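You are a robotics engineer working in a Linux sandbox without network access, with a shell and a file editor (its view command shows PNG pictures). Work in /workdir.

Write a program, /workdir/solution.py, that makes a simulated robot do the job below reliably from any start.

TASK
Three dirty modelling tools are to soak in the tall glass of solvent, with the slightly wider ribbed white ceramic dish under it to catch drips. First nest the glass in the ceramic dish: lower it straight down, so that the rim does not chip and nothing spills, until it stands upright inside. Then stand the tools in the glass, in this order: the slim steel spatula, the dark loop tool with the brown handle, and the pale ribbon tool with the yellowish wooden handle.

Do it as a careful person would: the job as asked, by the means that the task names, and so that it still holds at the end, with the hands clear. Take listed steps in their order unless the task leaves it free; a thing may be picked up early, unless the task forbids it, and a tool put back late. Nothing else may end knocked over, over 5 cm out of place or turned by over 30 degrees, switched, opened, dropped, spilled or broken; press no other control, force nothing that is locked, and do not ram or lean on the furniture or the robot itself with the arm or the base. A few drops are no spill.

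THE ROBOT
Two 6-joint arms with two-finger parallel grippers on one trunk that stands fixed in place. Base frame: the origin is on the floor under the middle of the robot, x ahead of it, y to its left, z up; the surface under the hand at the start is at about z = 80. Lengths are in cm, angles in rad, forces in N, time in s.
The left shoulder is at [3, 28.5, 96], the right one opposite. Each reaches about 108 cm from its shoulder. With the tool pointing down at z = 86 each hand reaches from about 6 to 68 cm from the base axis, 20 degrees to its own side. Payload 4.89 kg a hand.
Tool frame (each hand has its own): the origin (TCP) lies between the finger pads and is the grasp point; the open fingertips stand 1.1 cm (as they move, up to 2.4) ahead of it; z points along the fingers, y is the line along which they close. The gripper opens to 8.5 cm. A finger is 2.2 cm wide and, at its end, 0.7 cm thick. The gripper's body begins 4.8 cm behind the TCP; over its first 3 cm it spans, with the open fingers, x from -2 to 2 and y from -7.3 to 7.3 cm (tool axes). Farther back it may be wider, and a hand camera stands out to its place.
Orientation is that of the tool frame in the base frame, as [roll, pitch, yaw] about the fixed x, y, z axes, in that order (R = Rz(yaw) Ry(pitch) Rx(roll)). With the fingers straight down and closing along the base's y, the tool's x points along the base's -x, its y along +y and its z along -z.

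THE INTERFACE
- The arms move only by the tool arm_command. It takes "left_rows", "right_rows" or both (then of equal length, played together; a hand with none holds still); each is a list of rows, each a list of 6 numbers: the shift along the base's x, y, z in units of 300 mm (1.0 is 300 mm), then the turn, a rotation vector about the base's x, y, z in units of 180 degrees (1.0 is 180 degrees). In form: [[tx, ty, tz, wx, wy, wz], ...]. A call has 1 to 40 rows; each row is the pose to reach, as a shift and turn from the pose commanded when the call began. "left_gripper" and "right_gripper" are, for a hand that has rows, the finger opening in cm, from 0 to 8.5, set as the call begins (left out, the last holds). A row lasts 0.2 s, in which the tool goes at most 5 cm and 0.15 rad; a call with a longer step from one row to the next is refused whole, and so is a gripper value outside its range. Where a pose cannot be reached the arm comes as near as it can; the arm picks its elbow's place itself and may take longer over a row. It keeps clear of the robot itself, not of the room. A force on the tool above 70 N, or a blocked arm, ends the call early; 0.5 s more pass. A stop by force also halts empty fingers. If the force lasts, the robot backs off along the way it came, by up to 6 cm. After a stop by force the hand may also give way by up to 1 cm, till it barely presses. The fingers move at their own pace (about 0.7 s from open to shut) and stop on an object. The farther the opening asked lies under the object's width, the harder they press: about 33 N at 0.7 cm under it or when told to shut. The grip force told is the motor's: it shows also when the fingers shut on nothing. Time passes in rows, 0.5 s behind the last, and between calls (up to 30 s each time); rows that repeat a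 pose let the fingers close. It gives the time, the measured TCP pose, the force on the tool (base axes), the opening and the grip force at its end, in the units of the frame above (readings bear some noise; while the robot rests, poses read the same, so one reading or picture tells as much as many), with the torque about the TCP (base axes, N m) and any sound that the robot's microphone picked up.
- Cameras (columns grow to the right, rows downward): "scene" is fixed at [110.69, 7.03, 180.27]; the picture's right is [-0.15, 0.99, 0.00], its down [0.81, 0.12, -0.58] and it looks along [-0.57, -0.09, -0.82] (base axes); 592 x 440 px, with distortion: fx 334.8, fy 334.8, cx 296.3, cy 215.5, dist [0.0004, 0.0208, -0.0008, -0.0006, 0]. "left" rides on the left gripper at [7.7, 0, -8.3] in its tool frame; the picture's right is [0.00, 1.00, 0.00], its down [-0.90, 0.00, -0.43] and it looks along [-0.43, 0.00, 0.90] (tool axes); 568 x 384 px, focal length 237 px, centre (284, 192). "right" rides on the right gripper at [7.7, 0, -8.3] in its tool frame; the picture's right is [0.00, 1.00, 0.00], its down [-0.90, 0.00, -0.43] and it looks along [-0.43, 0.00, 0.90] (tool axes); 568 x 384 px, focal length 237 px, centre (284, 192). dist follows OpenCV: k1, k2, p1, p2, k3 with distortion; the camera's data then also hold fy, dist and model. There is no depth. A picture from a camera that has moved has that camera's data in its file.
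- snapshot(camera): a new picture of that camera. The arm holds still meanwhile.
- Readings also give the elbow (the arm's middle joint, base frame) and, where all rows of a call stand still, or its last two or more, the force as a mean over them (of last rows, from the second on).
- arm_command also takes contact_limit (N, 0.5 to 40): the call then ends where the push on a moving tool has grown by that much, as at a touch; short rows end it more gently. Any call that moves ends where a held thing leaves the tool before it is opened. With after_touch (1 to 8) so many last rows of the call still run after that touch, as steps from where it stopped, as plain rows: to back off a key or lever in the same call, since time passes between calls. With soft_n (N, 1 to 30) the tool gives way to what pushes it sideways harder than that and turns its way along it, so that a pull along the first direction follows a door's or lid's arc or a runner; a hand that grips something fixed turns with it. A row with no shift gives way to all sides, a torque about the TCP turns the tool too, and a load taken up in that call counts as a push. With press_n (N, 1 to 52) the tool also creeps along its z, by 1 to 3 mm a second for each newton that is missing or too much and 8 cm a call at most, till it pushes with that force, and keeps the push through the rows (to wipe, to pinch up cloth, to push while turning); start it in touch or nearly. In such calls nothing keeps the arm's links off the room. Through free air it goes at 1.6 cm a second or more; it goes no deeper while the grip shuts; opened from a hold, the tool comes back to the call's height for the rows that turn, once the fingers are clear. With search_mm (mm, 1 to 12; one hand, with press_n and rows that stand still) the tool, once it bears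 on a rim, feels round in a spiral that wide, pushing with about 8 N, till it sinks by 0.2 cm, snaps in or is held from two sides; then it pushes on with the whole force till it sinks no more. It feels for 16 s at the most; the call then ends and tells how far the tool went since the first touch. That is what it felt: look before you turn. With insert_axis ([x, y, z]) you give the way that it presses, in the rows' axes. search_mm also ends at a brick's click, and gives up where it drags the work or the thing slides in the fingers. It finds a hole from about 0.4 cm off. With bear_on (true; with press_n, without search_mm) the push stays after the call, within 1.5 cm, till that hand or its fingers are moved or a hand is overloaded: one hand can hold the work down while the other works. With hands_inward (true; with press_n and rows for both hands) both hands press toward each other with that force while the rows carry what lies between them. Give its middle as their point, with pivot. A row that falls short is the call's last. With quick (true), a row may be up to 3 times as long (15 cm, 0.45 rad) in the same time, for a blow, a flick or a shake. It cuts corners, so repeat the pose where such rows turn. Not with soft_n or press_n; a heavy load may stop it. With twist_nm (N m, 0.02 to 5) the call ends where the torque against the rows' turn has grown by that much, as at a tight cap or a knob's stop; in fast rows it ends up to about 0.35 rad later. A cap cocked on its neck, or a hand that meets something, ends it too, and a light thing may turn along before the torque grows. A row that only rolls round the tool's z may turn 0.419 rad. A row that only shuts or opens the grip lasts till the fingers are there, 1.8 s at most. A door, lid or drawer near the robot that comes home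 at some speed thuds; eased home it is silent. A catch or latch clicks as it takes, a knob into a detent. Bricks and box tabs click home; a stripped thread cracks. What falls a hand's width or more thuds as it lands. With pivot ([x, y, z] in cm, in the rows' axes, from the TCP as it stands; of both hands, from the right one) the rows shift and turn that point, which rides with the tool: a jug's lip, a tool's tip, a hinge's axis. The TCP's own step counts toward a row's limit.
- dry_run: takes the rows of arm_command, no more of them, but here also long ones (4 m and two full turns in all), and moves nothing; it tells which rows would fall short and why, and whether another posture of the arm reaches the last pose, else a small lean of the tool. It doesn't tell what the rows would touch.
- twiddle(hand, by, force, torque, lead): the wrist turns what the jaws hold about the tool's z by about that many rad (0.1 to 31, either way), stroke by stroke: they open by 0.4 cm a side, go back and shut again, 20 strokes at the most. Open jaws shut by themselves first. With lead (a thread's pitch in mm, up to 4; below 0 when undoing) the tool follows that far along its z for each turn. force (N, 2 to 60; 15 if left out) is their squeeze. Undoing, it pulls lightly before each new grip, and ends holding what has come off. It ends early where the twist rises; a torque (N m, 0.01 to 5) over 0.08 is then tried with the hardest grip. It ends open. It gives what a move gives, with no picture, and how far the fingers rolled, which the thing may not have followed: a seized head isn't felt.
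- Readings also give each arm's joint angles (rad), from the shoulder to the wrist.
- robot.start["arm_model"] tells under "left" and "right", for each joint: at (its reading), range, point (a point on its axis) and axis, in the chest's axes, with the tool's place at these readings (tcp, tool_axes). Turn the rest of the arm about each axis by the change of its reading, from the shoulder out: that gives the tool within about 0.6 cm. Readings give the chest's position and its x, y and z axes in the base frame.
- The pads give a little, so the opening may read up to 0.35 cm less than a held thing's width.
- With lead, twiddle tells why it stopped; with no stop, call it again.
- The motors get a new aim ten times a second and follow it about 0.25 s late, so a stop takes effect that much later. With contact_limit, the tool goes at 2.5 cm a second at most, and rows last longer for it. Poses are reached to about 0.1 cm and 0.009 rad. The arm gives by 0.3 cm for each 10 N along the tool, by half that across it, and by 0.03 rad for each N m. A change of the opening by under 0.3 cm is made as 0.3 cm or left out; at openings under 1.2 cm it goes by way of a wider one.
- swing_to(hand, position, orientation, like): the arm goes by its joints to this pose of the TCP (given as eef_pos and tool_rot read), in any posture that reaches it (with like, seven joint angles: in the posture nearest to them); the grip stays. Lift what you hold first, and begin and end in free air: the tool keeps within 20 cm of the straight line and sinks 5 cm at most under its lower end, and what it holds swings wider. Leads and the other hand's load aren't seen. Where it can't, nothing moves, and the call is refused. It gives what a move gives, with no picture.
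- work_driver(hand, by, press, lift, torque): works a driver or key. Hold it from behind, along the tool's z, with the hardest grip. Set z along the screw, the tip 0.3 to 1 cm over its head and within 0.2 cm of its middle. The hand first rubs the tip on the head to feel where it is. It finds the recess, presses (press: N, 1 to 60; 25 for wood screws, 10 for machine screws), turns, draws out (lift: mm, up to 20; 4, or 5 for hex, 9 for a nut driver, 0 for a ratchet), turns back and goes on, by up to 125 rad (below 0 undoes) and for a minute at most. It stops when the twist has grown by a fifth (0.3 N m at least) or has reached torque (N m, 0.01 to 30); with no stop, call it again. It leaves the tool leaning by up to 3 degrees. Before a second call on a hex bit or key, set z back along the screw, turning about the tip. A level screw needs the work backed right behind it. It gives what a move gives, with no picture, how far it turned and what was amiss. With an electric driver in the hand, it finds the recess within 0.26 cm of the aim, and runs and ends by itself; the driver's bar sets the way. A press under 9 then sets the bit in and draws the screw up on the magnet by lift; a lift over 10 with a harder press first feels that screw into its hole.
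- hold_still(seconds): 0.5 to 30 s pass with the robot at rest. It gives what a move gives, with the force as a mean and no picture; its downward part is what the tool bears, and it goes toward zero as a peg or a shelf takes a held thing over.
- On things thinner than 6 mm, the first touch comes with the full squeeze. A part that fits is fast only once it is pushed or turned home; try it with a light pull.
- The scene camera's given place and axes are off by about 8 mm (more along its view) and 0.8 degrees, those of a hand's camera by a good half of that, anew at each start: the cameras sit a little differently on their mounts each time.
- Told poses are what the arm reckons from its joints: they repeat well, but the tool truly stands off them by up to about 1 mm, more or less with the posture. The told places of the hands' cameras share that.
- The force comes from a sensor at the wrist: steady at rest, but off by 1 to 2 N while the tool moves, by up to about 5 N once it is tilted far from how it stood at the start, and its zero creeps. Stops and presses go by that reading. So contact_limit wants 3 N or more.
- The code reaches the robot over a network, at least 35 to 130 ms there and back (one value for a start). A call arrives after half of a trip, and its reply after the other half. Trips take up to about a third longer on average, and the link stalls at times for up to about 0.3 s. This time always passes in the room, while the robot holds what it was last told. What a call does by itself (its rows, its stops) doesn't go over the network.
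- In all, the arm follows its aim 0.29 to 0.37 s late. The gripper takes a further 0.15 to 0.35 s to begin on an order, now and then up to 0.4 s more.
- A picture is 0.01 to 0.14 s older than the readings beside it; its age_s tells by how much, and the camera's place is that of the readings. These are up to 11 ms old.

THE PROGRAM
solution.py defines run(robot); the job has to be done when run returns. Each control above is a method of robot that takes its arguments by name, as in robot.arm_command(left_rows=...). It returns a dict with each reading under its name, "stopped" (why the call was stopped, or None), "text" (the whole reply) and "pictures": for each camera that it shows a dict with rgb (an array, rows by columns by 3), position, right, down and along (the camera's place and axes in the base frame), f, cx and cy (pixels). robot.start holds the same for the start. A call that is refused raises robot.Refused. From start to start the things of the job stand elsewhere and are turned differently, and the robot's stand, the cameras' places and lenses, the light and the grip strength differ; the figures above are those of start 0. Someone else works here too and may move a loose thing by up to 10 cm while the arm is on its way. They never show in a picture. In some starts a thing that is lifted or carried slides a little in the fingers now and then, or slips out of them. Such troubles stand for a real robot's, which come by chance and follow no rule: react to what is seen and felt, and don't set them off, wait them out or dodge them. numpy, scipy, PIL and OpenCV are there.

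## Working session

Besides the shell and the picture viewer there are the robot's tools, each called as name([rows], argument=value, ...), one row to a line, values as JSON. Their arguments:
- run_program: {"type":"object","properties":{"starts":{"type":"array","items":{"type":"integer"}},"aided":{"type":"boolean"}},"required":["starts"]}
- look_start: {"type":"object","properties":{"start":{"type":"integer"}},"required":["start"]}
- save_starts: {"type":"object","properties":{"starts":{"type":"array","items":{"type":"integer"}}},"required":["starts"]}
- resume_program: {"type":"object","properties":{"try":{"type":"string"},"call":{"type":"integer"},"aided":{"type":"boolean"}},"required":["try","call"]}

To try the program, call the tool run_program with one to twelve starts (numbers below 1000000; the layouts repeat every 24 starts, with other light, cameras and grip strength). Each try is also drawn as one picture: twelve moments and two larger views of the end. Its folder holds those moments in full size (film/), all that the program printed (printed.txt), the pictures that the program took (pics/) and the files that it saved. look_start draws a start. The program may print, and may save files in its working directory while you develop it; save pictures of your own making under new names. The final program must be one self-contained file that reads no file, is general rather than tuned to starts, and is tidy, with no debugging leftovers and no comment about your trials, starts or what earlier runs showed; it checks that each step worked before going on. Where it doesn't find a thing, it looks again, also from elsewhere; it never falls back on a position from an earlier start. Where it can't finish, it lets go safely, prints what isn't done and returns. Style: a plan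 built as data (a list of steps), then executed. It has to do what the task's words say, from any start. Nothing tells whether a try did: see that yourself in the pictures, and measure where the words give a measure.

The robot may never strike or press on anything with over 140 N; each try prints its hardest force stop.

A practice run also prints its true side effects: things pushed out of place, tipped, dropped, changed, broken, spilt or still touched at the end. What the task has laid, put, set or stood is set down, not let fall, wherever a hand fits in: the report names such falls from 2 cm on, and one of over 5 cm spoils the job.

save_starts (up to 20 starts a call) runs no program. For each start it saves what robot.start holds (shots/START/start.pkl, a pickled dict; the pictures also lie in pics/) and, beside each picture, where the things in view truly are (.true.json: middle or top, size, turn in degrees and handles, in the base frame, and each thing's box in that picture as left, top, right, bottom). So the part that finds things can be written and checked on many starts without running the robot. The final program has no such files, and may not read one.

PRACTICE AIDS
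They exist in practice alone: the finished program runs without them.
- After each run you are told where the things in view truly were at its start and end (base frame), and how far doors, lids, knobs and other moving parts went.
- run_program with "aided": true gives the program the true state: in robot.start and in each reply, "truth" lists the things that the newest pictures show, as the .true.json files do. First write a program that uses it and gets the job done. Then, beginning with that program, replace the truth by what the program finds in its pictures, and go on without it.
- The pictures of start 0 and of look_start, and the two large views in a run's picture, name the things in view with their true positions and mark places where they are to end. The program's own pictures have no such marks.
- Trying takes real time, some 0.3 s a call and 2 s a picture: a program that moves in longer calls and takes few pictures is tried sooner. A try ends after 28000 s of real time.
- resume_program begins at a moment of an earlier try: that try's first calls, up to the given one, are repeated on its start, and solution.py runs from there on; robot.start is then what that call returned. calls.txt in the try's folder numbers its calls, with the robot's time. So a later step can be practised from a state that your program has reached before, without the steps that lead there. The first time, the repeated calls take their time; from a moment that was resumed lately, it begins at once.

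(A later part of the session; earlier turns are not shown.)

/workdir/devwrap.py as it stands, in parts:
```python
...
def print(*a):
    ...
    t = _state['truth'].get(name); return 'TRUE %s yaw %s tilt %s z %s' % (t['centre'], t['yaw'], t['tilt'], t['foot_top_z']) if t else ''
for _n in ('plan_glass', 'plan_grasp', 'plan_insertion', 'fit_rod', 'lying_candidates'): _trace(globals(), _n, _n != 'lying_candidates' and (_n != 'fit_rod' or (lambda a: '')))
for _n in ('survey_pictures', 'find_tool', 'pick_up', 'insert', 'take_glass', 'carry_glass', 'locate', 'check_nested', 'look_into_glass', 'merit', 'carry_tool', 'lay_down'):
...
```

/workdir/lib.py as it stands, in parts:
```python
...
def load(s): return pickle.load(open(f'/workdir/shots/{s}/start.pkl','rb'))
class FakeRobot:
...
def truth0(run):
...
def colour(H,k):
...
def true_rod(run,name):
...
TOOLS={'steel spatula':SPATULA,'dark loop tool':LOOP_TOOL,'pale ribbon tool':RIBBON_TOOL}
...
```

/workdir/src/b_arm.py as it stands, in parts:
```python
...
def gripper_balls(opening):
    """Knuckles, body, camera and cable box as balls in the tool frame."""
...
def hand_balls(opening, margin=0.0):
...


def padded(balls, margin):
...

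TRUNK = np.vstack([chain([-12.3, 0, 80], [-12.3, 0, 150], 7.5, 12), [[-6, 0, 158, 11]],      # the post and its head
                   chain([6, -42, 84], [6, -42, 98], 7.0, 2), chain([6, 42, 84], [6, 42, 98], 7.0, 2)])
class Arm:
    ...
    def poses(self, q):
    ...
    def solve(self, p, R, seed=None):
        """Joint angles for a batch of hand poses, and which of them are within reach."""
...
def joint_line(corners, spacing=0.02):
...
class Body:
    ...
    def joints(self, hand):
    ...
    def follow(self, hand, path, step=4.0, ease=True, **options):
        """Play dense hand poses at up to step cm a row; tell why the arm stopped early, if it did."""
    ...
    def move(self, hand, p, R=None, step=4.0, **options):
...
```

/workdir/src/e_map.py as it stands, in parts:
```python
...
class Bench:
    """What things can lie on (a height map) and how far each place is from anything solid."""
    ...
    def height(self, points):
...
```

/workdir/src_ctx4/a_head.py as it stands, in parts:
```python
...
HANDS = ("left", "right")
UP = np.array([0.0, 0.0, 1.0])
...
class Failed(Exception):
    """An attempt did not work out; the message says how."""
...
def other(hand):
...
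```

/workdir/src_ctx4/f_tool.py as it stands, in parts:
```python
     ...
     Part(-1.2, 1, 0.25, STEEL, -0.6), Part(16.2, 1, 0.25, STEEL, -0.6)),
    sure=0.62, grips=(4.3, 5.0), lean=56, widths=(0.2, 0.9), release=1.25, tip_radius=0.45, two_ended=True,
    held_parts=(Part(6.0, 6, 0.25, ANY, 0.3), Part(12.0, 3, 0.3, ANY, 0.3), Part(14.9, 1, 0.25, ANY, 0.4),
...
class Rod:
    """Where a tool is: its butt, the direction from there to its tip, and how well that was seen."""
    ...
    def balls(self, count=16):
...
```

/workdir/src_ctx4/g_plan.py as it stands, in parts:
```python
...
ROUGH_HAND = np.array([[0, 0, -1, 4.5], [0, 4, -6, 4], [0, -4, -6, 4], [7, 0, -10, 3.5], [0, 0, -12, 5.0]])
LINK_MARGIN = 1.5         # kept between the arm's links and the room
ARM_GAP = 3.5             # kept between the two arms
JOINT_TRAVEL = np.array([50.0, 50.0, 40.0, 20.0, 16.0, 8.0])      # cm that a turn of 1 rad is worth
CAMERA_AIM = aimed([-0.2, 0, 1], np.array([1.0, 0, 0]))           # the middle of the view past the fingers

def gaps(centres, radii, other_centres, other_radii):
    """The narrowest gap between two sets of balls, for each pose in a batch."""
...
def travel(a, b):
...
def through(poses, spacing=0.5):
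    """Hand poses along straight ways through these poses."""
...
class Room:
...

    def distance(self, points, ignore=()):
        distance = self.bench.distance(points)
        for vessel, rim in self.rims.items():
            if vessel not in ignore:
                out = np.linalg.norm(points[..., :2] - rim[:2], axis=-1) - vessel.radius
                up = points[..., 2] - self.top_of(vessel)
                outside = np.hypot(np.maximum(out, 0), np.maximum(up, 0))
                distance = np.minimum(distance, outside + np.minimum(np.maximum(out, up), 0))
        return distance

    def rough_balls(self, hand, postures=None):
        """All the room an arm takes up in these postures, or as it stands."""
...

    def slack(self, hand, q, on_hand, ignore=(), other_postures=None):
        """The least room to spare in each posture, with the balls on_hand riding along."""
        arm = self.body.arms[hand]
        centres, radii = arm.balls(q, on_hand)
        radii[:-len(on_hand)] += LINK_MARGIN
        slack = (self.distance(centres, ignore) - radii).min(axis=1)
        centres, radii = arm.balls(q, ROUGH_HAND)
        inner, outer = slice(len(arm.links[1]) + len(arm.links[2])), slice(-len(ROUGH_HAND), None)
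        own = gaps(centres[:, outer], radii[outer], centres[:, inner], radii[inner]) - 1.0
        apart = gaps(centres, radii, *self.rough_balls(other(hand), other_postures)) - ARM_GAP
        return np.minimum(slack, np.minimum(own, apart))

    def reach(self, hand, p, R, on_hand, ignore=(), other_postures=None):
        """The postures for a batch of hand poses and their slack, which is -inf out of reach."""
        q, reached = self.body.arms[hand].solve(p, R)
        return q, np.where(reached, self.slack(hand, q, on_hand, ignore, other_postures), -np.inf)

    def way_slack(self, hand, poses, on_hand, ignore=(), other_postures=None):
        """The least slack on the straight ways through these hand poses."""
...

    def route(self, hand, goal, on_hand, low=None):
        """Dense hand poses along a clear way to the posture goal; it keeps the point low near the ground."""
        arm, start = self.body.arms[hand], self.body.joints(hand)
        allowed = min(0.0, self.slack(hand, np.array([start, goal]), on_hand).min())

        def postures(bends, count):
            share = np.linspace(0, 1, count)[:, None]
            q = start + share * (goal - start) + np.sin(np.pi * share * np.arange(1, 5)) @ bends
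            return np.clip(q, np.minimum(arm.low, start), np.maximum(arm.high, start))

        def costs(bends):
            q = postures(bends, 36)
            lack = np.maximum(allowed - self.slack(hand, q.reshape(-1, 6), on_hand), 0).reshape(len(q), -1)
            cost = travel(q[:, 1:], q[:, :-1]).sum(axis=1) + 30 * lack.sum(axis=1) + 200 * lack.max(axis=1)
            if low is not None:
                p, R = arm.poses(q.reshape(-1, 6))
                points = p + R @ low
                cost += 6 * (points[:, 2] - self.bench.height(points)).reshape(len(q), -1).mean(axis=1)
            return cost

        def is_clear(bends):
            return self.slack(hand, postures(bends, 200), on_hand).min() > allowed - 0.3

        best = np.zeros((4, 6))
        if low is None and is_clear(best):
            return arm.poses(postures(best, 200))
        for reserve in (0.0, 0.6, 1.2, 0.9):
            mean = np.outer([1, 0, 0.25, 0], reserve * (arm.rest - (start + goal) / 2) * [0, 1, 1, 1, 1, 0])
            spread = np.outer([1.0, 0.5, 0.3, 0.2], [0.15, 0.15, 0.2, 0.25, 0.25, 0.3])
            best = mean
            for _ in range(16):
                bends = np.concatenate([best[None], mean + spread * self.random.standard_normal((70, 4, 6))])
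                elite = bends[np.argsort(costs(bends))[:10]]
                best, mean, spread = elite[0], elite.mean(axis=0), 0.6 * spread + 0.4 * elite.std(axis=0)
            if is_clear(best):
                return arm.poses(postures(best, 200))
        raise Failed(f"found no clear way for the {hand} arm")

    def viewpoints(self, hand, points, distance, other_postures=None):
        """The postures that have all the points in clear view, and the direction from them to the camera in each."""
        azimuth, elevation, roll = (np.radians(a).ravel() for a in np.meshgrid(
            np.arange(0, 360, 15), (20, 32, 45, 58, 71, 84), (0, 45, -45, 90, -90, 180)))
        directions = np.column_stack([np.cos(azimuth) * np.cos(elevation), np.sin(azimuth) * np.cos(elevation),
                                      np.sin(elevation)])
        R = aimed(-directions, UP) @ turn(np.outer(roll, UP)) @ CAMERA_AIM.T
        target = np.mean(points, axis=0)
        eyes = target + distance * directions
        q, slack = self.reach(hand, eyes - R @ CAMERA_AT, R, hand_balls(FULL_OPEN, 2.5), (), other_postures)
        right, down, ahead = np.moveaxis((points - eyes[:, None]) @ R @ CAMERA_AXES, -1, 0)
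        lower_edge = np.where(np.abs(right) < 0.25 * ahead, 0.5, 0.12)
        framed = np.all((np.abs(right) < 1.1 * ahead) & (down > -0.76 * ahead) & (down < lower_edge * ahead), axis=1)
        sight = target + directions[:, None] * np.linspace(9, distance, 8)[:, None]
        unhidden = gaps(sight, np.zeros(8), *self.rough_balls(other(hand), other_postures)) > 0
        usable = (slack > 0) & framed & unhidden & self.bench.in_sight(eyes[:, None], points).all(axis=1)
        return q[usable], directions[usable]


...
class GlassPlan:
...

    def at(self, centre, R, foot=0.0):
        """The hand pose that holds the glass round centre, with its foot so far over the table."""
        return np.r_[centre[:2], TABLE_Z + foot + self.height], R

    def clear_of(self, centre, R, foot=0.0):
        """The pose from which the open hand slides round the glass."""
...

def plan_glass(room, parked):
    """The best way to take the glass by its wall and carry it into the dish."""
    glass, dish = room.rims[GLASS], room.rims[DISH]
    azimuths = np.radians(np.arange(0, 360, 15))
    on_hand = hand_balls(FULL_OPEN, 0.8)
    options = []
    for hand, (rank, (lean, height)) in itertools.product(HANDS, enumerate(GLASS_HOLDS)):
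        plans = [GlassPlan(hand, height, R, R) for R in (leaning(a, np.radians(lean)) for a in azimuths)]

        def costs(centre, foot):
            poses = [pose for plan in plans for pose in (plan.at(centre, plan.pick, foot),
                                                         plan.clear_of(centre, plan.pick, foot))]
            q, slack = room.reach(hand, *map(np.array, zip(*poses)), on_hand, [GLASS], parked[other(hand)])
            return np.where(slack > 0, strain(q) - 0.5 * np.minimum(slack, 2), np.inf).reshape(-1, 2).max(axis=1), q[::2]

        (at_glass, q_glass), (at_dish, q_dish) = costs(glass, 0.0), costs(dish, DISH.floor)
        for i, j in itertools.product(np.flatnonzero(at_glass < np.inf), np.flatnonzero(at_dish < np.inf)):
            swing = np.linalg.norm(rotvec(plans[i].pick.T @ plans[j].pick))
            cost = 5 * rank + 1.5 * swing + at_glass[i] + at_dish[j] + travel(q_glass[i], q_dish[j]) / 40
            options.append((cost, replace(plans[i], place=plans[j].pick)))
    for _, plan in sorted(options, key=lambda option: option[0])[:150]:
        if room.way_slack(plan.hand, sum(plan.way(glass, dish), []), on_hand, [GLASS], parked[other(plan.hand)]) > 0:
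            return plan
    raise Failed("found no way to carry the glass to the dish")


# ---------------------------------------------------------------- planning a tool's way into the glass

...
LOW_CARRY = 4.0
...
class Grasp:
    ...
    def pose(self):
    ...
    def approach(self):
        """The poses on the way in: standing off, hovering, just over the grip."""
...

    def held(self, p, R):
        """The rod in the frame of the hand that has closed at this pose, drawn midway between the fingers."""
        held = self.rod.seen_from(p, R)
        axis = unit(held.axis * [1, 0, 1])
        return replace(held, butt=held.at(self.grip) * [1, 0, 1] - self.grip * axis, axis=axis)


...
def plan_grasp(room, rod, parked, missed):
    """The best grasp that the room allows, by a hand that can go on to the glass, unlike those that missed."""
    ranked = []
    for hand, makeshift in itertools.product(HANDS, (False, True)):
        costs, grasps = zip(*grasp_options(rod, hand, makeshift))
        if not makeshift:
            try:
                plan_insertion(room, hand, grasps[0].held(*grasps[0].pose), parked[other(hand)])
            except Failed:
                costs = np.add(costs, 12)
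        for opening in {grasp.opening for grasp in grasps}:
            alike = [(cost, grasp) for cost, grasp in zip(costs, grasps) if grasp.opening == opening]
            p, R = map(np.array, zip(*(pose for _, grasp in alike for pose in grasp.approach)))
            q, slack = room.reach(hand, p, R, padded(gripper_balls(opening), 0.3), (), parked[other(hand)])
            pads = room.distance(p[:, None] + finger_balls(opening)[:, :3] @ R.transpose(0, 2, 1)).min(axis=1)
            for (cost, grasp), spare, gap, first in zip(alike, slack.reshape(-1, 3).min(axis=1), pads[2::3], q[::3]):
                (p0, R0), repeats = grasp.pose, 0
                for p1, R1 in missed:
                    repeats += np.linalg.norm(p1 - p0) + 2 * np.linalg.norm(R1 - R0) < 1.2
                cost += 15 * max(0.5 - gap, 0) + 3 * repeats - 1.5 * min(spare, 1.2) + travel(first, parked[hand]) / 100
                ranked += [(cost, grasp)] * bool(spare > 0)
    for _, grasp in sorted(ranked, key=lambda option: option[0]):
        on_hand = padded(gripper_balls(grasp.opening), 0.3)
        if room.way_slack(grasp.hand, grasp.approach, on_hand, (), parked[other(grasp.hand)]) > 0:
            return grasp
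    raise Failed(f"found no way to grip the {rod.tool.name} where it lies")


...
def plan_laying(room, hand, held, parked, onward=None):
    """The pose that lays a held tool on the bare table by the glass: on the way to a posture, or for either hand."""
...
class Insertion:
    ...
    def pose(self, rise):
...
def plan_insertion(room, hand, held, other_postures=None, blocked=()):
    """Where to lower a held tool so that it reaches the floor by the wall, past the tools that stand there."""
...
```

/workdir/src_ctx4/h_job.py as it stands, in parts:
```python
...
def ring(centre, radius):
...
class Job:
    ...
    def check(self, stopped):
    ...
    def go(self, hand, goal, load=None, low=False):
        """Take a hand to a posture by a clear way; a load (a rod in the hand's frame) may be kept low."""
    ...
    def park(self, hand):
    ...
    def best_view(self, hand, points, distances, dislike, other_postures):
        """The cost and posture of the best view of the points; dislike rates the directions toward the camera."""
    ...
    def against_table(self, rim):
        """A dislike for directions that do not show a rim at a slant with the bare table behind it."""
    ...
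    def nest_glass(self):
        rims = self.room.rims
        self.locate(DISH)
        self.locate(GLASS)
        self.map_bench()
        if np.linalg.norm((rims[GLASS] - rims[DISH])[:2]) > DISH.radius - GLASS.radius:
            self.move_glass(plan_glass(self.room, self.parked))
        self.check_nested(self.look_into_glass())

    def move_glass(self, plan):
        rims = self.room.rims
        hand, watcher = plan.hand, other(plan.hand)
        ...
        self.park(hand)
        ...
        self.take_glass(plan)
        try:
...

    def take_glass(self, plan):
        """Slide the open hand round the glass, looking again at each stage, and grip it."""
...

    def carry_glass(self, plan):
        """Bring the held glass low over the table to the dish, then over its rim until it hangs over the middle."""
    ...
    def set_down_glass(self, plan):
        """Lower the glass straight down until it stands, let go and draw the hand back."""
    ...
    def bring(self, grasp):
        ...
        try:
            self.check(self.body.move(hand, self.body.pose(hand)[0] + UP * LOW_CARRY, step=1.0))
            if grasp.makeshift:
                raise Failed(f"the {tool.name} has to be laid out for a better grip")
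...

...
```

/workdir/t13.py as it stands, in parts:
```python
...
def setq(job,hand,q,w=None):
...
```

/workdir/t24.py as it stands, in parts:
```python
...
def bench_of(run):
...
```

```bash
cd /workdir && cat > ed.py <<'E'
def sub(f,a,b,n=1):
    f='/workdir/src/'+f; s=open(f).read(); assert s.count(a)>=1,(f,a); assert n==0 or s.count(a)==1,('twice',a); open(f,'w').write(s.replace(a,b))
def between(f,a,b,new):
    f='/workdir/src/'+f; s=open(f).read(); i=s.index(a); j=s.index(b,i) if b else len(s); open(f,'w').write(s[:i]+new+s[j:])
E
python - <<'E'
from ed import *
sub('g_plan.py','''    def distance(self, points, ignore=()):
        distance = self.bench.distance(points)
''','''    def distance(self, points, ignore=(), wary=False):
        distance = self.bench.distance(points, wary)
''')
between('g_plan.py','    def slack(self','    def reach(','''    def slack(self, hand, q, on_hand, ignore=(), other_postures=None, wary=False):
        """The least room to spare in each posture, with the balls on_hand riding along."""
        arm = self.body.arms[hand]
        centres, radii = arm.balls(q, on_hand)
        radii[:-len(on_hand)] += LINK_MARGIN
        slack = (self.distance(centres, ignore, wary) - radii).min(axis=1)
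        centres, radii = arm.balls(q, ROUGH_HAND)
        inner, outer = slice(len(arm.links[1]) + len(arm.links[2])), slice(-len(ROUGH_HAND), None)
        own = gaps(centres[:, outer], radii[outer], centres[:, inner], radii[inner]) - 1.0
        trunk = gaps(centres[:, len(arm.links[1]):], radii[len(arm.links[1]):], TRUNK[:, :3], TRUNK[:, 3])
        apart = gaps(centres, radii, *self.rough_balls(other(hand), other_postures)) - ARM_GAP
        return np.min([slack, own, trunk, apart], axis=0)

''')
between('g_plan.py','    def route(self','    def viewpoints','''    def route(self, hand, goal, on_hand, low=None):
        """Dense hand poses along a clear way to the posture goal; it keeps the point low near the ground."""
        arm, start = self.body.arms[hand], self.body.joints(hand)

        def postures(bends, count):
            share = np.linspace(0, 1, count)[:, None]
            q = start + share * (goal - start) + np.sin(np.pi * share * np.arange(1, 5)) @ bends
            return np.clip(q, np.minimum(arm.low, start), np.maximum(arm.high, start))

        def lack(q, wary):
            """How much room is missing along each way. Near a tight end, no more is asked for than there."""
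            slack = self.slack(hand, q.reshape(-1, 6), on_hand, wary=wary).reshape(q.shape[:-1])
            p = arm.poses(q.reshape(-1, 6))[0].reshape(*q.shape[:-1], 3)
            asked = np.minimum(*(slack[..., end] + EASING * np.linalg.norm(p - p[..., end, :], axis=-1) - 0.3
                                 for end in ([0], [-1])))
            return np.maximum(np.minimum(asked, 0) - slack, 0)

        def costs(bends, wary):
            q = postures(bends, 36)
            missing = lack(q, wary)
            cost = travel(q[:, 1:], q[:, :-1]).sum(axis=1) + 30 * missing.sum(axis=1) + 200 * missing.max(axis=1)
            if low is not None:
                p, R = arm.poses(q.reshape(-1, 6))
                points = p + R @ low
                cost += 6 * (points[:, 2] - self.bench.height(points)).reshape(len(q), -1).mean(axis=1)
            return cost

        direct = postures(np.zeros((4, 6)), 200)
        if low is None and lack(direct, True).max() < 0.3:
            return arm.poses(direct)
        for wary, reserve in (True, 0.0), (True, 0.7), (False, 0.0), (False, 0.6), (False, 1.2):
            mean = np.outer([1, 0, 0.25, 0], reserve * (arm.rest - (start + goal) / 2) * [0, 1, 1, 1, 1, 0])
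            spread = np.outer([1.0, 0.5, 0.3, 0.2], [0.15, 0.15, 0.2, 0.25, 0.25, 0.3])
            best = mean
            for _ in range(16):
                bends = np.concatenate([best[None], mean + spread * self.random.standard_normal((70, 4, 6))])
                elite = bends[np.argsort(costs(bends, wary))[:10]]
                best, mean, spread = elite[0], elite.mean(axis=0), 0.6 * spread + 0.4 * elite.std(axis=0)
            way = postures(best, 200)
            if lack(way, False).max() < 0.3 and (not wary or lack(way, True).max() < 1.0):
                return arm.poses(way)
        raise Failed(f"found no clear way for the {hand} arm")

''')
sub('g_plan.py','''ARM_GAP = 3.5             # kept between the two arms
''','''ARM_GAP = 3.5             # kept between the two arms
EASING = 0.25             # the room to be gained for each cm on the way out of a tight place
''')
sub('f_tool.py','grips=(4.3, 5.0), lean=56','grips=(5.0, 4.3), lean=56')
E
cat > t25.py <<'E'
from t24 import *
import lib
def jobfor(run,layout=None):
    st=load(0); job=Job(FakeRobot(st)); job.body.now=dict(st)
    f=run+'/bench2.pkl'
    if not os.path.exists(f): pickle.dump(bench_of(run).__dict__,open(f,'wb'))
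    b=Bench.__new__(Bench); b.__dict__=pickle.load(open(f,'rb')); job.room.bench=b
    for h in HANDS: setq(job,h,job.parked[h],8.5)
    return job
def things_gap(job,hand,path,on_hand):
    b=job.room.bench; c=path[0][:,None]+on_hand[:,:3]@path[1].transpose(0,2,1)
    return (b.distance(c,True)+3-on_hand[:,3]).min(axis=1)
if __name__=='__main__':
  for run in sys.argv[1:]:
    job=jobfor(run); room=job.room; T=truth0(run); d=T['spirit dish']['centre']; print(run,d)
    room.rims[GLASS]=np.array([*d[:2],95.7]); room.rims[DISH]=np.array([*d[:2],84.6])
    for name,tool in TOOLS.items():
        for h in HANDS: setq(job,h,job.parked[h],8.5)
        rod=Rod(tool,*true_rod(run,name)); t=time.time()
        try:
            g=plan_grasp(room,rod,job.parked,[]); h=g.hand; arm=job.body.arms[h]
            print(' ',tool.name[:5],h,g.grip,np.degrees([g.lean,g.twist]),g.makeshift,'slack %.1f'%room.way_slack(h,g.approach,padded(gripper_balls(g.opening),.3)),'%.1fs'%(time.time()-t),end=' ')
            path=room.route(h,arm.solve(*g.approach[0])[0][0],hand_balls(8.5,2.0)); print('go %.1fs'%(time.time()-t),things_gap(job,h,path,hand_balls(8.5))[[0,100,150,175,190,199]])
            held=g.held(*g.pose); setq(job,h,arm.solve(g.pose[0]+UP*LOW_CARRY,g.pose[1])[0][0],0.6)
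            plan=plan_insertion(room,h,held,job.parked[other(h)]); postures=arm.solve(plan.p+np.outer([0,plan.hover],UP),[plan.R]*2)[0]
            p,R=plan_laying(room,h,held,job.parked,postures[1]); oh=np.vstack([hand_balls(.6,2),padded(held.balls(),2.2)])
            path=room.route(h,arm.solve(p+UP*LOW_CARRY,R)[0][0],oh,held.middle); m=path[0]+path[1]@held.middle
            print('     lay',p,'%.1fs'%(time.time()-t),'gap',things_gap(job,h,path,np.vstack([hand_balls(.6),held.balls()]))[::20],'height',np.round((m[:,2]-room.bench.height(m))[::20]))
        except Failed as e: print('FAILED',e)
E
export OMP_NUM_THREADS=1 OPENBLAS_NUM_THREADS=1; (python t25.py runs/016_start19 runs/016_start4 runs/016_start11 > o1.txt 2>&1 & python t25.py runs/016_start14 runs/015_start0 runs/015_start1 > o2.txt 2>&1; wait); cat o1.txt o2.txt
```

```text
runs/016_start19 [22.9, -17.1, 82.3]
  steel left 5.0 [ 53. -14.] False slack 0.4 1.7s go 1.7s [40.82 14.92  9.43  6.75  2.82  0.8 ]
     lay [ 37.13 -14.32  82.32] 4.2s gap [-0.26  1.02  1.75  3.89  4.88  5.    6.32  6.33  5.38  5.57] height [ 4.  8. 11. 18. 16. 12.  8.  6.  6.  5.]
  dark  left 1.4 [35.  0.] False slack 0.6 0.8s go 2.5s [40.82 25.86 12.34  5.88  5.46  4.14]
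     lay [ 39.47 -19.8   82.6 ] 5.0s gap [ 2.88  8.52  7.69  8.19 15.71 15.71 10.33  6.51  5.81  4.72] height [ 4. 12. 23. 33. 34. 27. 19. 10.  5.  4.]
  pale  left 2.0 [ 35. -14.] False slack 0.4 1.0s go 1.0s [40.82 22.64  8.18  7.58  2.88  0.89]
     lay [ 38.32 -12.25  82.53] 3.5s gap [0.79 5.94 8.13 7.27 6.98 9.23 8.83 9.21 9.96 7.06] height [ 4. 11. 20. 28. 30. 25. 23. 15. 10.  6.]
runs/016_start4 [23.2, 5.1, 82.3]
  steel right 5.0 [53.  0.] False slack 3.0 1.8s go 1.8s [41.85 26.08 17.74 13.6  11.37  9.96]
     lay [38.01  2.99 82.32] 4.1s gap [6.25 8.76 7.93 5.35 7.78 5.96 5.88 6.56 7.01 6.95] height [4. 6. 6. 9. 5. 4. 4. 4. 5. 4.]
  dark  left 1.4 [66.  0.] False slack 1.3 0.8s go 0.8s [31.77 22.61 17.08 13.25 11.07  9.75]
     lay [34.95  3.89 81.98] 3.4s gap [ 6.58 11.13  6.9   7.57  6.74  8.35  6.36  8.36  9.86  8.78] height [ 4. 19. 28. 24. 13. 10.  7.  9. 10.  8.]
  pale  left 2.0 [53.  0.] False slack 1.7 1.0s go 1.0s [31.77 21.18 13.89  8.39  5.79  4.43]
     lay [33.91  1.88 82.18] 3.6s gap [ 1.26  7.82  8.78  9.36 11.28  8.49  6.38  5.81  5.71  8.02] height [ 4.  8. 20. 32. 28. 15. 10.  9. 10.  8.]
runs/016_start11 [44.3, -10.1, 82.3]
  steel right 5.0 [53.  0.] False slack 3.0 1.8s go 1.8s [41.85 25.85 17.79 13.46 11.31 10.  ]
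     lay [ 37.13 -18.68  82.32] 4.0s gap [6.25 6.19 7.38 7.   6.76 6.61 5.31 7.82 6.23 5.42] height [ 4.  5.  5.  5.  5.  5. 10.  8.  7.  5.]
  dark  left 1.4 [66.  0.] False slack 1.3 0.8s go 0.8s [34.2  25.93 17.14 13.19 11.04  9.75]
     lay [34.95 -3.89 81.98] 3.2s gap [ 6.6   8.19  6.79  8.13 11.07 11.75  8.09  9.11  9.54  8.55] height [ 4. 21. 30. 31. 27. 23. 21. 16. 13. 10.]
  pale  left 2.0 [53.  0.] False slack 1.0 1.1s go 1.1s [34.2  24.26 14.27  8.16  5.06  3.54]
     lay [36.91 -1.88 82.18] 5.7s gap [ 0.58  8.32 12.75  7.46  6.46  5.98  5.46  8.65  7.97  5.43] height [ 4. 11. 16. 17. 18. 14. 10. 10.  8.  5.]
runs/016_start14 [27.2, 22.7, 82.3]
  steel left 5.0 [60.  0.] False slack 1.4 1.9s go 1.9s [41.43 21.75 13.17  7.34  3.8   2.97]
     lay [38.2  21.2  82.15] 8.4s gap [1.66 4.28 6.39 6.84 6.85 6.61 5.83 5.36 5.61 5.92] height [4. 4. 4. 5. 9. 9. 8. 6. 4. 4.]
  dark  left 1.4 [66.  0.] False slack 1.3 0.8s go 0.9s [41.43 27.3  17.68 13.22 11.06  9.75]
     lay [39.17 22.17 81.98] 3.3s gap [6.6  7.38 7.28 6.6  5.84 7.38 8.87 8.27 5.98 5.67] height [ 4.  5.  5.  5.  4.  5.  7.  6. 10.  6.]
  pale  left 2.0 [53.  0.] False slack 1.3 1.1s go 1.2s [41.43 27.45 16.    9.34  5.85  3.76]
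     lay [40.21 23.21 82.18] 5.9s gap [0.86 6.72 6.68 6.9  9.2  9.59 8.   8.1  9.26 7.32] height [ 4.  7.  8.  9. 10. 10.  8.  7. 13. 10.]
runs/015_start0 [38.0, 6.3, 82.3]
  steel right 5.0 [53.  0.] False slack 3.0 1.6s go 1.7s [41.85 25.87 17.37 13.46 11.29 10.  ]
     lay [38.01 -6.01 82.32] 3.9s gap [6.35 5.64 7.01 7.28 6.61 5.57 6.08 6.81 7.57 7.56] height [4. 6. 7. 6. 4. 3. 3. 4. 5. 5.]
  dark  left 1.4 [35.  0.] False slack 1.1 0.7s go 2.5s [40.94 25.82 13.7   6.23  5.5   4.15]
     lay [42.47 -4.2  82.6 ] 4.8s gap [3.24 8.   5.9  8.03 6.76 6.79 7.29 8.97 8.83 9.74] height [ 4. 16. 20. 14.  8.  5.  6. 12. 10.  8.]
  pale  right 2.0 [60.  0.] False slack 0.2 1.0s go 2.9s [41.85 20.77  5.68  7.65  5.21  2.8 ]
     lay [ 40.39 -11.39  81.98] 5.3s gap [ 1.91  5.52  6.14  8.15  8.51  8.5  13.05 11.31  9.75  8.44] height [ 4.  9. 10. 10. 11. 12. 17. 13.  9.  6.]
runs/015_start1 [27.1, 18.5, 82.3]
  steel left 4.3 [ 60. -14.] False slack 0.0 1.8s go 1.8s [41.35 23.77 13.75  7.26  3.22  1.53]
     lay [38.7  15.7  82.15] 4.0s gap [-0.62  3.08  3.7   5.83  4.41  3.83  4.3   6.63  7.03  6.38] height [ 4.  4.  6. 12. 16. 17. 12.  8.  6.  5.]
  dark  left 1.4 [66.  0.] False slack 1.3 0.7s go 0.8s [41.35 28.8  17.84 13.22 11.06  9.75]
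     lay [39.17 16.17 81.98] 3.1s gap [6.6  6.28 5.85 6.48 7.97 9.75 9.19 7.2  7.03 6.71] height [4. 4. 4. 5. 6. 8. 8. 7. 9. 6.]
  pale  left 2.0 [53.  0.] False slack 1.3 1.0s go 1.0s [41.35 27.44 15.45  8.93  5.6   3.76]
     lay [40.21 17.21 82.18] 5.4s gap [0.77 7.4  7.63 7.79 6.41 6.04 7.15 8.52 7.33 8.37] height [ 4.  7.  9. 10.  9.  8.  9. 12.  9.  9.]
```

```bash
cd /workdir && python - <<'E'
from ed import *
between('e_map.py','        hovering = (tall','    @staticmethod\n    def lowest','''        hovering = tall & (above > 4) & (above < 13)
        under = np.logical_or.accumulate(hovering[..., ::-1], axis=2)[..., ::-1]
        return ndimage.binary_dilation(under, cv2.getStructuringElement(cv2.MORPH_ELLIPSE, (7, 7))[..., None]) & (above < 9)

''')
E
rm runs/*/bench2.pkl; export OMP_NUM_THREADS=1 OPENBLAS_NUM_THREADS=1; (python t25.py runs/016_start19 runs/016_start4 runs/016_start11 > o1.txt 2>&1 & python t25.py runs/016_start14 runs/015_start0 runs/015_start1 > o2.txt 2>&1; wait); cat o1.txt o2.txt | cut -c1-150
cat > t22.py <<'E'
from t25 import *
ims=[]
for run in sys.argv[1:]:
    job=jobfor(run); b=job.room.bench
    solid=b.free[0]<0.1; H=b.LOW[2]+b.CELL*(solid.shape[2]-np.argmax(solid[...,::-1],axis=2))
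    dy=truth0(run)['steel spatula']['centre'][1]+13.8; j=int((-35+dy+75)*2)
    im=colour(H[70:200,j:j+130],6)
    for name,tool in TOOLS.items():
        r=Rod(tool,*true_rod(run,name)); f=lambda p:(int(((p[1]+75)*2-j)*3),int(((p[0]-12)*2-70)*3)); cv2.line(im,f(r.butt),f(r.tip),(255,255,255),2)
    ims.append(im)
cv2.imwrite('v/a.png',np.vstack([np.hstack(ims[:3]),np.hstack(ims[3:])]))
E
python t22.py runs/016_start19 runs/016_start4 runs/016_start11 runs/016_start14 runs/015_start0 runs/015_start1
```

```text
runs/016_start19 [22.9, -17.1, 82.3]
  steel right 5.0 [53.  0.] False slack 2.6 1.6s go 1.6s [41.85 25.54 15.92 10.83  8.33  7.19]
     lay [ 38.01 -18.01  82.32] 3.8s gap [4.33 8.13 8.75 6.33 5.86 5.89 6.4  5.94 6.67 7.02] height [ 4.  8.  9. 13. 10.  6.  4.  3.  4.  5.]
  dark  left 1.4 [60.  0.] False slack 1.8 0.8s go 0.8s [41.8  26.64 14.18  9.22  8.41  6.92]
     lay [39.02 -4.98 82.15] 3.2s gap [5.   5.83 5.72 5.62 7.5  9.72 8.64 6.77 6.72 5.46] height [ 4.  5.  5.  6.  7.  8. 10. 14. 12.  8.]
  pale  left 2.0 [53.  0.] False slack 0.9 1.0s go 1.1s [41.8  24.75 12.92  9.79  5.94  3.58]
     lay [ 32.   -10.63  82.18] 3.8s gap [ 0.93  9.96 13.01  7.77  8.2  13.15  8.08  6.07  6.48  8.22] height [ 4. 12. 24. 31. 26. 20.  8.  6.  9.  9.
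runs/016_start4 [23.2, 5.1, 82.3]
  steel right 5.0 [53.  0.] False slack 3.0 1.7s go 1.7s [41.85 26.08 17.74 13.6  11.37  9.96]
     lay [38.01  2.99 82.32] 4.3s gap [6.25 6.84 6.38 6.86 7.27 6.59 5.2  6.63 8.65 8.69] height [ 4.  6.  8. 12.  8.  4.  3.  4.  6.  6.]
  dark  left 1.4 [66.  0.] False slack 1.3 0.8s go 0.8s [37.06 25.35 17.08 13.25 11.07  9.75]
     lay [34.95  3.89 81.98] 3.3s gap [ 6.58  7.34  8.06  9.43  8.75 11.12  6.52  5.51  5.46  5.26] height [ 4. 23. 31. 26. 16. 12.  8.  7.  6.  5.]
  pale  left 2.0 [53.  0.] False slack 1.4 1.1s go 1.1s [37.06 24.03 13.89  8.39  5.79  4.25]
     lay [33.91  1.88 82.18] 3.6s gap [ 1.26  5.85  6.54  6.85 12.   11.59  8.36  6.54  9.36  9.18] height [ 4. 10. 21. 30. 26. 16. 11. 10. 12. 10.]
runs/016_start11 [44.3, -10.1, 82.3]
  steel right 5.0 [53.  0.] False slack 3.0 1.7s go 1.7s [41.85 25.85 17.79 13.46 11.31 10.  ]
     lay [ 37.13 -18.68  82.32] 4.1s gap [6.25 5.99 6.6  7.69 6.93 5.52 8.45 6.88 5.74 5.35] height [4. 3. 4. 5. 9. 9. 7. 6. 5. 4.]
  dark  left 1.4 [66.  0.] False slack 1.3 0.7s go 0.7s [39.05 26.63 17.14 13.19 11.04  9.75]
     lay [34.95  2.11 81.98] 3.3s gap [6.6  6.66 7.05 7.2  7.17 8.02 6.93 5.91 6.19 7.07] height [ 4.  6.  5.  6.  7. 10. 11. 13.  9.  6.]
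  pale  left 2.0 [53.  0.] False slack 1.0 1.0s go 1.0s [39.05 25.38 14.27  8.16  5.06  3.54]
     lay [38.69  0.39 82.18] 3.5s gap [ 0.58  7.04 11.1   8.3   7.86  9.24 10.46 12.95 13.44 11.37] height [ 4.  7. 15. 26. 31. 28. 20. 20. 14.  9.]
runs/016_start14 [27.2, 22.7, 82.3]
  steel left 5.0 [60.  0.] False slack 1.4 1.8s go 1.8s [41.43 21.75 13.17  7.34  4.31  3.13]
     lay [38.2  21.2  82.15] 8.3s gap [2.29 4.68 5.51 5.26 5.39 6.33 7.82 9.49 9.11 6.5 ] height [4. 4. 3. 3. 3. 4. 6. 8. 7. 8.]
  dark  left 1.4 [66.  0.] False slack 1.3 0.8s go 0.8s [41.43 27.3  17.68 13.22 11.06  9.75]
     lay [39.17 22.17 81.98] 3.5s gap [6.6  7.38 7.28 6.6  5.84 7.38 8.87 8.27 5.98 5.67] height [ 4.  5.  5.  5.  4.  5.  7.  6. 10.  6.]
  pale  left 2.0 [53.  0.] False slack 0.9 1.1s go 1.1s [41.43 27.45 16.    9.34  5.85  3.56]
     lay [40.21 23.21 82.18] 6.2s gap [ 0.86  6.79  6.28  6.33  6.8   7.93  9.32  9.15 10.02  9.46] height [ 4.  6.  7.  8.  8.  8.  9.  9. 13.  9.]
runs/015_start0 [38.0, 6.3, 82.3]
  steel right 5.0 [53.  0.] False slack 3.0 1.7s go 1.8s [41.85 25.87 17.37 13.46 11.29 10.  ]
     lay [38.01 -6.01 82.32] 4.1s gap [6.35 6.33 7.51 7.34 6.52 5.68 5.82 6.32 6.9  7.09] height [4. 8. 8. 6. 4. 3. 4. 4. 4. 5.]
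  dark  left 1.4 [66.  0.] False slack 1.0 0.7s go 0.8s [41.28 25.19 13.7   9.5   8.45  6.14]
     lay [40.11 17.95 81.98] 3.3s gap [ 4.22 10.26  8.47  5.24  6.45  5.85  6.58  7.11  6.43  5.32] height [ 4. 10. 10.  8.  6.  5.  5.  9.  6.  4.]
  pale  left 2.0 [53.  0.] False slack 1.3 1.0s go 1.0s [41.28 24.89 13.07  9.79  5.94  3.58]
     lay [47.39 21.69 82.18] 5.5s gap [0.92 8.57 5.49 8.19 6.98 5.66 6.26 6.94 7.03 7.04] height [ 4. 10. 17. 15. 11.  8.  7.  6.  6.  5.]
runs/015_start1 [27.1, 18.5, 82.3]
  steel right 5.0 [53.  0.] False slack 2.0 1.8s go 1.8s [41.85 25.8  15.2   9.7   7.2   6.25]
     lay [39.1  13.89 82.32] 4.1s gap [3.25 8.53 8.51 6.45 6.48 6.   5.52 5.55 5.78 5.93] height [ 4.  9. 12. 13. 10.  8.  7.  6.  5.  4.]
  dark  left 1.4 [66.  0.] False slack 1.3 0.7s go 0.8s [41.35 28.8  17.84 13.22 11.06  9.75]
     lay [39.17 16.17 81.98] 3.3s gap [6.6  8.01 7.84 6.96 7.27 7.77 5.47 7.46 6.64 6.46] height [ 4.  6.  7.  5.  5.  5.  7. 10.  6.  4.]
  pale  left 2.0 [53.  0.] False slack 0.9 1.0s go 1.0s [41.35 27.44 15.45  8.93  5.6   3.56]
     lay [40.21 17.21 82.18] 3.4s gap [0.77 5.82 6.94 9.08 9.   6.57 6.39 5.33 5.63 8.16] height [ 4.  4.  6.  9.  9.  8.  7. 14. 14.  9.]
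```

View /workdir/v/a.png

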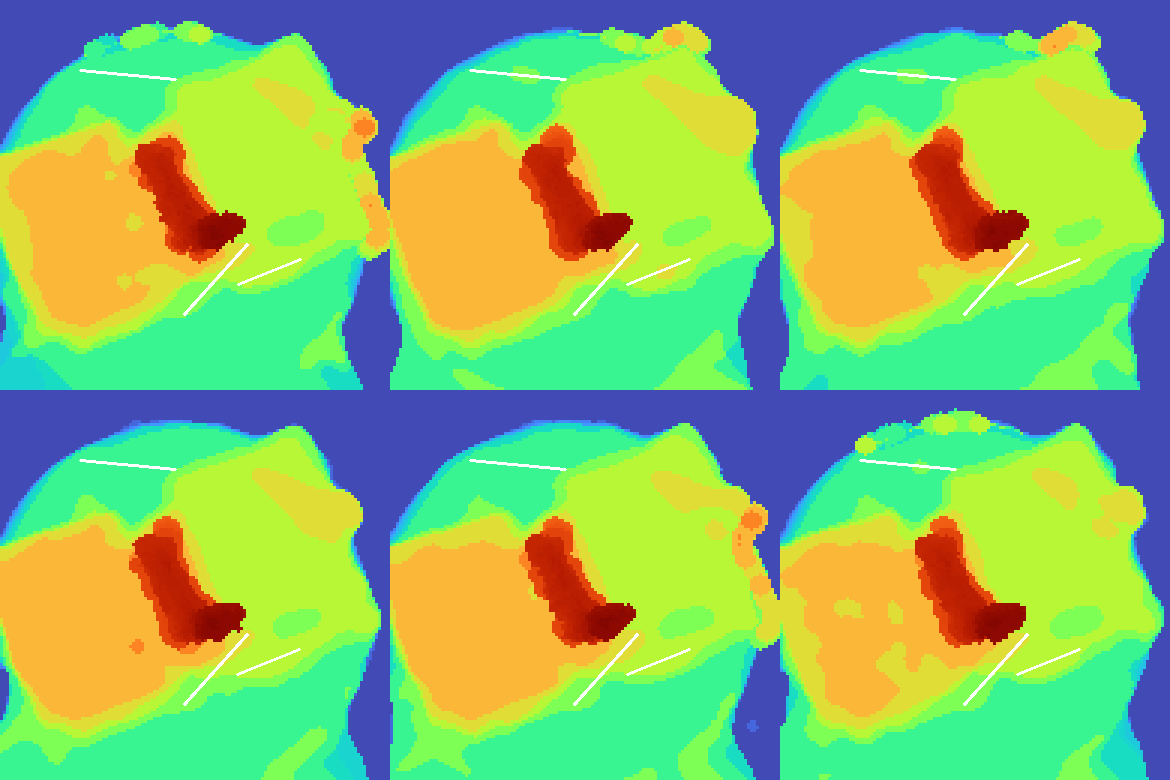

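```bash
cd /workdir && python - <<'E'
from ed import *
# glass plans as a generator
sub('g_plan.py','''def plan_glass(room, parked):
    """The best way to take the glass by its wall and carry it into the dish."""
''','''def repeats(pose, missed, near):
    """How many of the hand poses that came to nothing are so near to this one."""
    return sum(np.linalg.norm(p - pose[0]) + 2 * np.linalg.norm(R - pose[1]) < near for p, R in missed)


def glass_plans(room, parked, missed):
    """Ways to take the glass by its wall and carry it into the dish: the best first, and no two alike."""
''')
sub('g_plan.py','''        (at_glass, q_glass), (at_dish, q_dish) = costs(glass, 0.0), costs(dish, DISH.floor)
''','''        (at_glass, q_glass), (at_dish, q_dish) = costs(glass, 0.0), costs(dish, DISH.floor)
        at_glass += [2 * repeats(plan.at(glass, plan.pick), missed, 2.5) for plan in plans]
''')
between('g_plan.py','    for _, plan in sorted(options, key=lambda option: option[0])[:150]:','# ---------------------------------------------------------------- planning a tool','''    considered = []
    for _, plan in sorted(options, key=lambda option: option[0]):
        if len(considered) < 150 and not any(plan.resembles(earlier) for earlier in considered):
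            considered.append(plan)
            if room.way_slack(plan.hand, sum(plan.way(glass, dish), []), on_hand, [GLASS], parked[other(plan.hand)]) > 0:
                yield plan


''')
sub('g_plan.py','''    def at(self, centre, R, foot=0.0):
        """The hand pose that holds''','''    def resembles(self, plan):
        return ((self.hand, self.height) == (plan.hand, plan.height)
                and max(np.linalg.norm(self.pick - plan.pick), np.linalg.norm(self.place - plan.place)) < 0.5)

    def at(self, centre, R, foot=0.0):
        """The hand pose that holds''')
sub('g_plan.py','''                (p0, R0), repeats = grasp.pose, 0
                for p1, R1 in missed:
                    repeats += np.linalg.norm(p1 - p0) + 2 * np.linalg.norm(R1 - R0) < 1.2
                cost += 15 * max(0.5 - gap, 0) + 3 * repeats - 1.5 * min(spare, 1.2) + travel(first, parked[hand]) / 100
''','''                cost += 15 * max(0.5 - gap, 0) - 1.5 * min(spare, 1.2) + travel(first, parked[hand]) / 100
                cost += 3 * repeats(grasp.pose, missed, 1.2)
''')
sub('g_plan.py','''    def held(self, p, R):
''','''    def lift(self, p, R):
        """The poses on the way out with the tool, from where the hand has closed."""
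        far, near, over = (spot - self.pose[0] for spot, _ in self.approach)
        return [(p + offset, R) for offset in (0, over, near, (near + far) / 2)]

    def held(self, p, R):
''')
sub('h_job.py','''            self.check(self.body.move(hand, self.body.pose(hand)[0] + UP * LOW_CARRY, step=1.0))
''','''            self.check(self.body.follow(hand, through(grasp.lift(*self.body.pose(hand))), 1.0))
''')
sub('h_job.py','''            self.move_glass(plan_glass(self.room, self.parked))
''','''            self.move_glass(*self.plan_glass())
''')
between('h_job.py','    def move_glass(self','    def take_glass','''    def plan_glass(self):
        """The best way for the glass that the other hand can watch, with that hand's postures at pick and dish."""
        glass, dish = self.room.rims[GLASS], self.room.rims[DISH]
        lifted = dish + UP * (GLASS.height + 1)
        for plan in glass_plans(self.room, self.parked, self.missed):
            watcher = other(plan.hand)
            at_glass, at_dish = (self.body.arms[plan.hand].solve(*map(np.array, zip(*poses)))[0]
                                 for poses in plan.way(glass, dish))
            _, dish_view = self.best_view(watcher, np.vstack([ring(dish, 5), ring(lifted, 3.5)]), (28, 34, 42),
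                                          self.against_table(lifted), np.vstack([at_glass, at_dish]))
            if dish_view is not None:
                _, glass_view = self.best_view(watcher, ring(glass, 5), (26, 32, 40), self.against_table(glass),
                                               np.vstack([self.parked[plan.hand], at_glass[:2]]))
                if glass_view is not None:
                    return plan, glass_view, dish_view
        raise Failed("found no way to carry the glass to the dish")

    def move_glass(self, plan, glass_view, dish_view):
        self.missed.append(plan.at(self.room.rims[GLASS], plan.pick))
        self.park(plan.hand)
        self.go(other(plan.hand), glass_view)
        self.take_glass(plan)
        try:
            self.go(other(plan.hand), dish_view)
            self.carry_glass(plan)
        finally:
            self.set_down_glass(plan)

''')
E
sed -i "s/for _n in ('plan_glass', 'plan_grasp'/_trace(Job, 'plan_glass')\nfor _n in ('plan_grasp'/" devwrap.py
cat > t26.py <<'E'
from t25 import *
BY={}
for r in ('runs/016_start19','runs/016_start4','runs/016_start11','runs/016_start14','runs/015_start0','runs/015_start1'): BY[round(truth0(r)['steel spatula']['centre'][1]+13.8)]=r
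def layout(s):
    T=truth0('start%d'%s); return jobfor(BY[round(T['steel spatula']['centre'][1]+13.8)]),T
if __name__=='__main__':
  print(BY)
  for s in range(int(sys.argv[1]),24,2):
    job,T=layout(s); room=job.room; g,d=T['tall glass']['centre'],T['spirit dish']['centre']
    room.rims[GLASS]=np.array([*g[:2],94.9]); room.rims[DISH]=np.array([*d[:2],84.6]); t=time.time()
    print(s,g[:2],d[:2],end=' ')
    try:
        plan,v1,v2=job.plan_glass(); h,w=plan.hand,other(plan.hand); arm=job.body.arms[h]
        print(h,plan.height,[int(np.degrees(np.arctan2(R[1,0],R[0,0]))) for R in (plan.pick,plan.place)],'%.0fs'%(time.time()-t),end=' ')
        room.route(w,v1,hand_balls(8.5,2)); setq(job,w,v1); print('w1',end=' ')
        room.route(h,arm.solve(*plan.clear_of(room.rims[GLASS],plan.pick))[0][0],hand_balls(8.5,2)); setq(job,h,arm.solve(*plan.at(room.rims[GLASS],plan.pick))[0][0]); print('h',end=' ')
        room.route(w,v2,hand_balls(8.5,2)); setq(job,w,v2); print('w2',end=' ')
        room.rims[GLASS]=np.array([*d[:2],95.7]); setq(job,h,arm.solve(*plan.clear_of(room.rims[DISH],plan.place,.8))[0][0])
        room.route(h,job.parked[h],hand_balls(8.5,2)); print('park','%.0fs'%(time.time()-t))
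    except Failed as e: print('FAILED',e)
E
export OMP_NUM_THREADS=1 OPENBLAS_NUM_THREADS=1; (python t26.py 0 > o1.txt 2>&1 & python t26.py 1 > o2.txt 2>&1; wait); cat o1.txt o2.txt | cut -c1-190
```

```text
{0: 'runs/015_start0', 15: 'runs/016_start4', 10: 'runs/016_start11', 5: 'runs/015_start1'}
0 [25.8, -6.1] [38.0, 6.3] left 7.0 [135, 135] 2s w1 h w2 park 6s
2 [40.9, -9.6] [28.2, -19.2] right 7.0 [-105, -105] 2s w1 h w2 park 6s
4 [24.8, -22.3] [23.2, 5.1] right 7.0 [165, 165] 2s w1 h w2 park 2s
6 [26.5, -5.3] [26.6, 7.0] right 7.0 [165, 165] 2s w1 h w2 park 4s
8 [25.5, -37.0] [26.0, 5.2] right 7.0 [165, 165] 2s w1 h w2 park 4s
10 [41.8, -26.1] [28.7, 16.6] right 7.0 [165, 165] 2s w1 h w2 park 4s
12 [44.9, -7.5] [30.5, 24.2] right 7.0 [-105, 165] 2s w1 h w2 park 5s
14 [31.7, -3.1] [27.2, 22.7] left 7.0 [135, 135] 2s w1 h w2 park 4s
16 [40.4, -26.5] [35.4, 3.2] right 7.0 [135, 135] 2s w1 h w2 park 2s
18 [33.8, -11.7] [44.6, 0.1] right 7.0 [-90, -90] 2s w1 FAILED found no clear way for the right arm
20 [38.6, -15.2] [39.5, 10.4] right 7.0 [119, 119] 2s w1 h w2 park 2s
22 [36.8, -40.1] [26.8, 0.1] right 7.0 [180, 180] 2s w1 h w2 park 2s
{0: 'runs/015_start0', 15: 'runs/016_start4', 10: 'runs/016_start11', 5: 'runs/015_start1'}
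1 [29.1, -20.2] [27.1, 18.5] right 7.0 [180, 180] 2s w1 h w2 park 2s
3 [27.4, -32.5] [26.4, 11.7] right 7.0 [165, 165] 2s w1 h w2 park 4s
5 [30.9, -30.6] [31.8, 2.5] right 7.0 [150, 150] 2s w1 h w2 park 2s
7 [31.1, -26.0] [33.5, -3.6] right 7.0 [150, 150] 2s w1 h w2 park 2s
9 [40.1, -35.8] [34.6, -1.8] right 7.0 [150, 150] 2s w1 h w2 park 2s
11 [26.8, -8.7] [44.3, -10.1] right 7.0 [-105, -105] 2s w1 h w2 park 6s
13 [36.3, -14.3] [35.4, 10.3] right 7.0 [150, 150] 2s w1 h w2 park 2s
15 [39.0, -7.9] [39.7, 19.6] right 7.0 [135, 135] 2s w1 h w2 park 2s
17 [43.1, -18.3] [24.0, 24.8] left 7.0 [-105, -135] 2s w1 h w2 park 5s
19 [40.2, -33.3] [22.9, -17.1] right 7.0 [180, 180] 2s w1 h w2 park 2s
21 [41.1, -32.9] [30.2, 3.1] right 7.0 [-165, -165] 2s w1 h w2 park 4s
23 [28.5, -0.3] [30.5, 29.6] left 7.0 [-165, -165] 2s w1 h w2 park 4s
```

```bash
cd /workdir && cat > t27.py <<'E'
from t26 import *
job,T=layout(18); room=job.room; g,d=T['tall glass']['centre'],T['spirit dish']['centre']
room.rims[GLASS]=np.array([*g[:2],94.9]); room.rims[DISH]=np.array([*d[:2],84.6])
plan,v1,v2=job.plan_glass(); h,w=plan.hand,other(plan.hand); arm=job.body.arms[h]
goal=arm.solve(*plan.clear_of(room.rims[GLASS],plan.pick))[0][0]; print(goal,job.parked[h],v1,job.body.arms[w].poses(v1)[0],plan.clear_of(room.rims[GLASS],plan.pick)[0])
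for q in (job.parked[w],v1):
    setq(job,w,q); print(room.slack(h,joint_line([job.parked[h],goal],.15),hand_balls(8.5,2)))
    try: room.route(h,goal,hand_balls(8.5,2)); print('ok')
    except Failed as e: print(e)
for i,pl in zip(range(8),glass_plans(room,job.parked,[])): print(pl.hand,pl.height,[int(np.degrees(np.arctan2(R[1,0],R[0,0]))) for R in (pl.pick,pl.place)])
E
python t27.py
```

```text
[ 0.94  0.74  1.42  1.02  2.16 -0.25] [-0.66 -0.43  1.76  1.32  1.57 -0.66] [ 0.8   0.89  0.37  0.78  1.46 -0.3 ] [[ 41.68 -18.15 109.  ]] [33.8 -4.2 88. ]
[ 7.49  7.09  6.59  6.1   5.61  5.12  4.64  4.17  1.77 -3.03 -2.14  1.23]
ok
[  7.49   7.09   6.59   1.31  -5.17 -12.34 -12.47 -10.03  -8.58 -10.41  -3.87   1.23]
found no clear way for the right arm
right 7.0 [-90, -90]
right 7.0 [119, 119]
right 7.0 [150, 119]
right 7.0 [119, 90]
right 7.0 [150, 90]
left 7.0 [-105, -105]
left 10.0 [-165, -165]
right 10.0 [135, 135]
```

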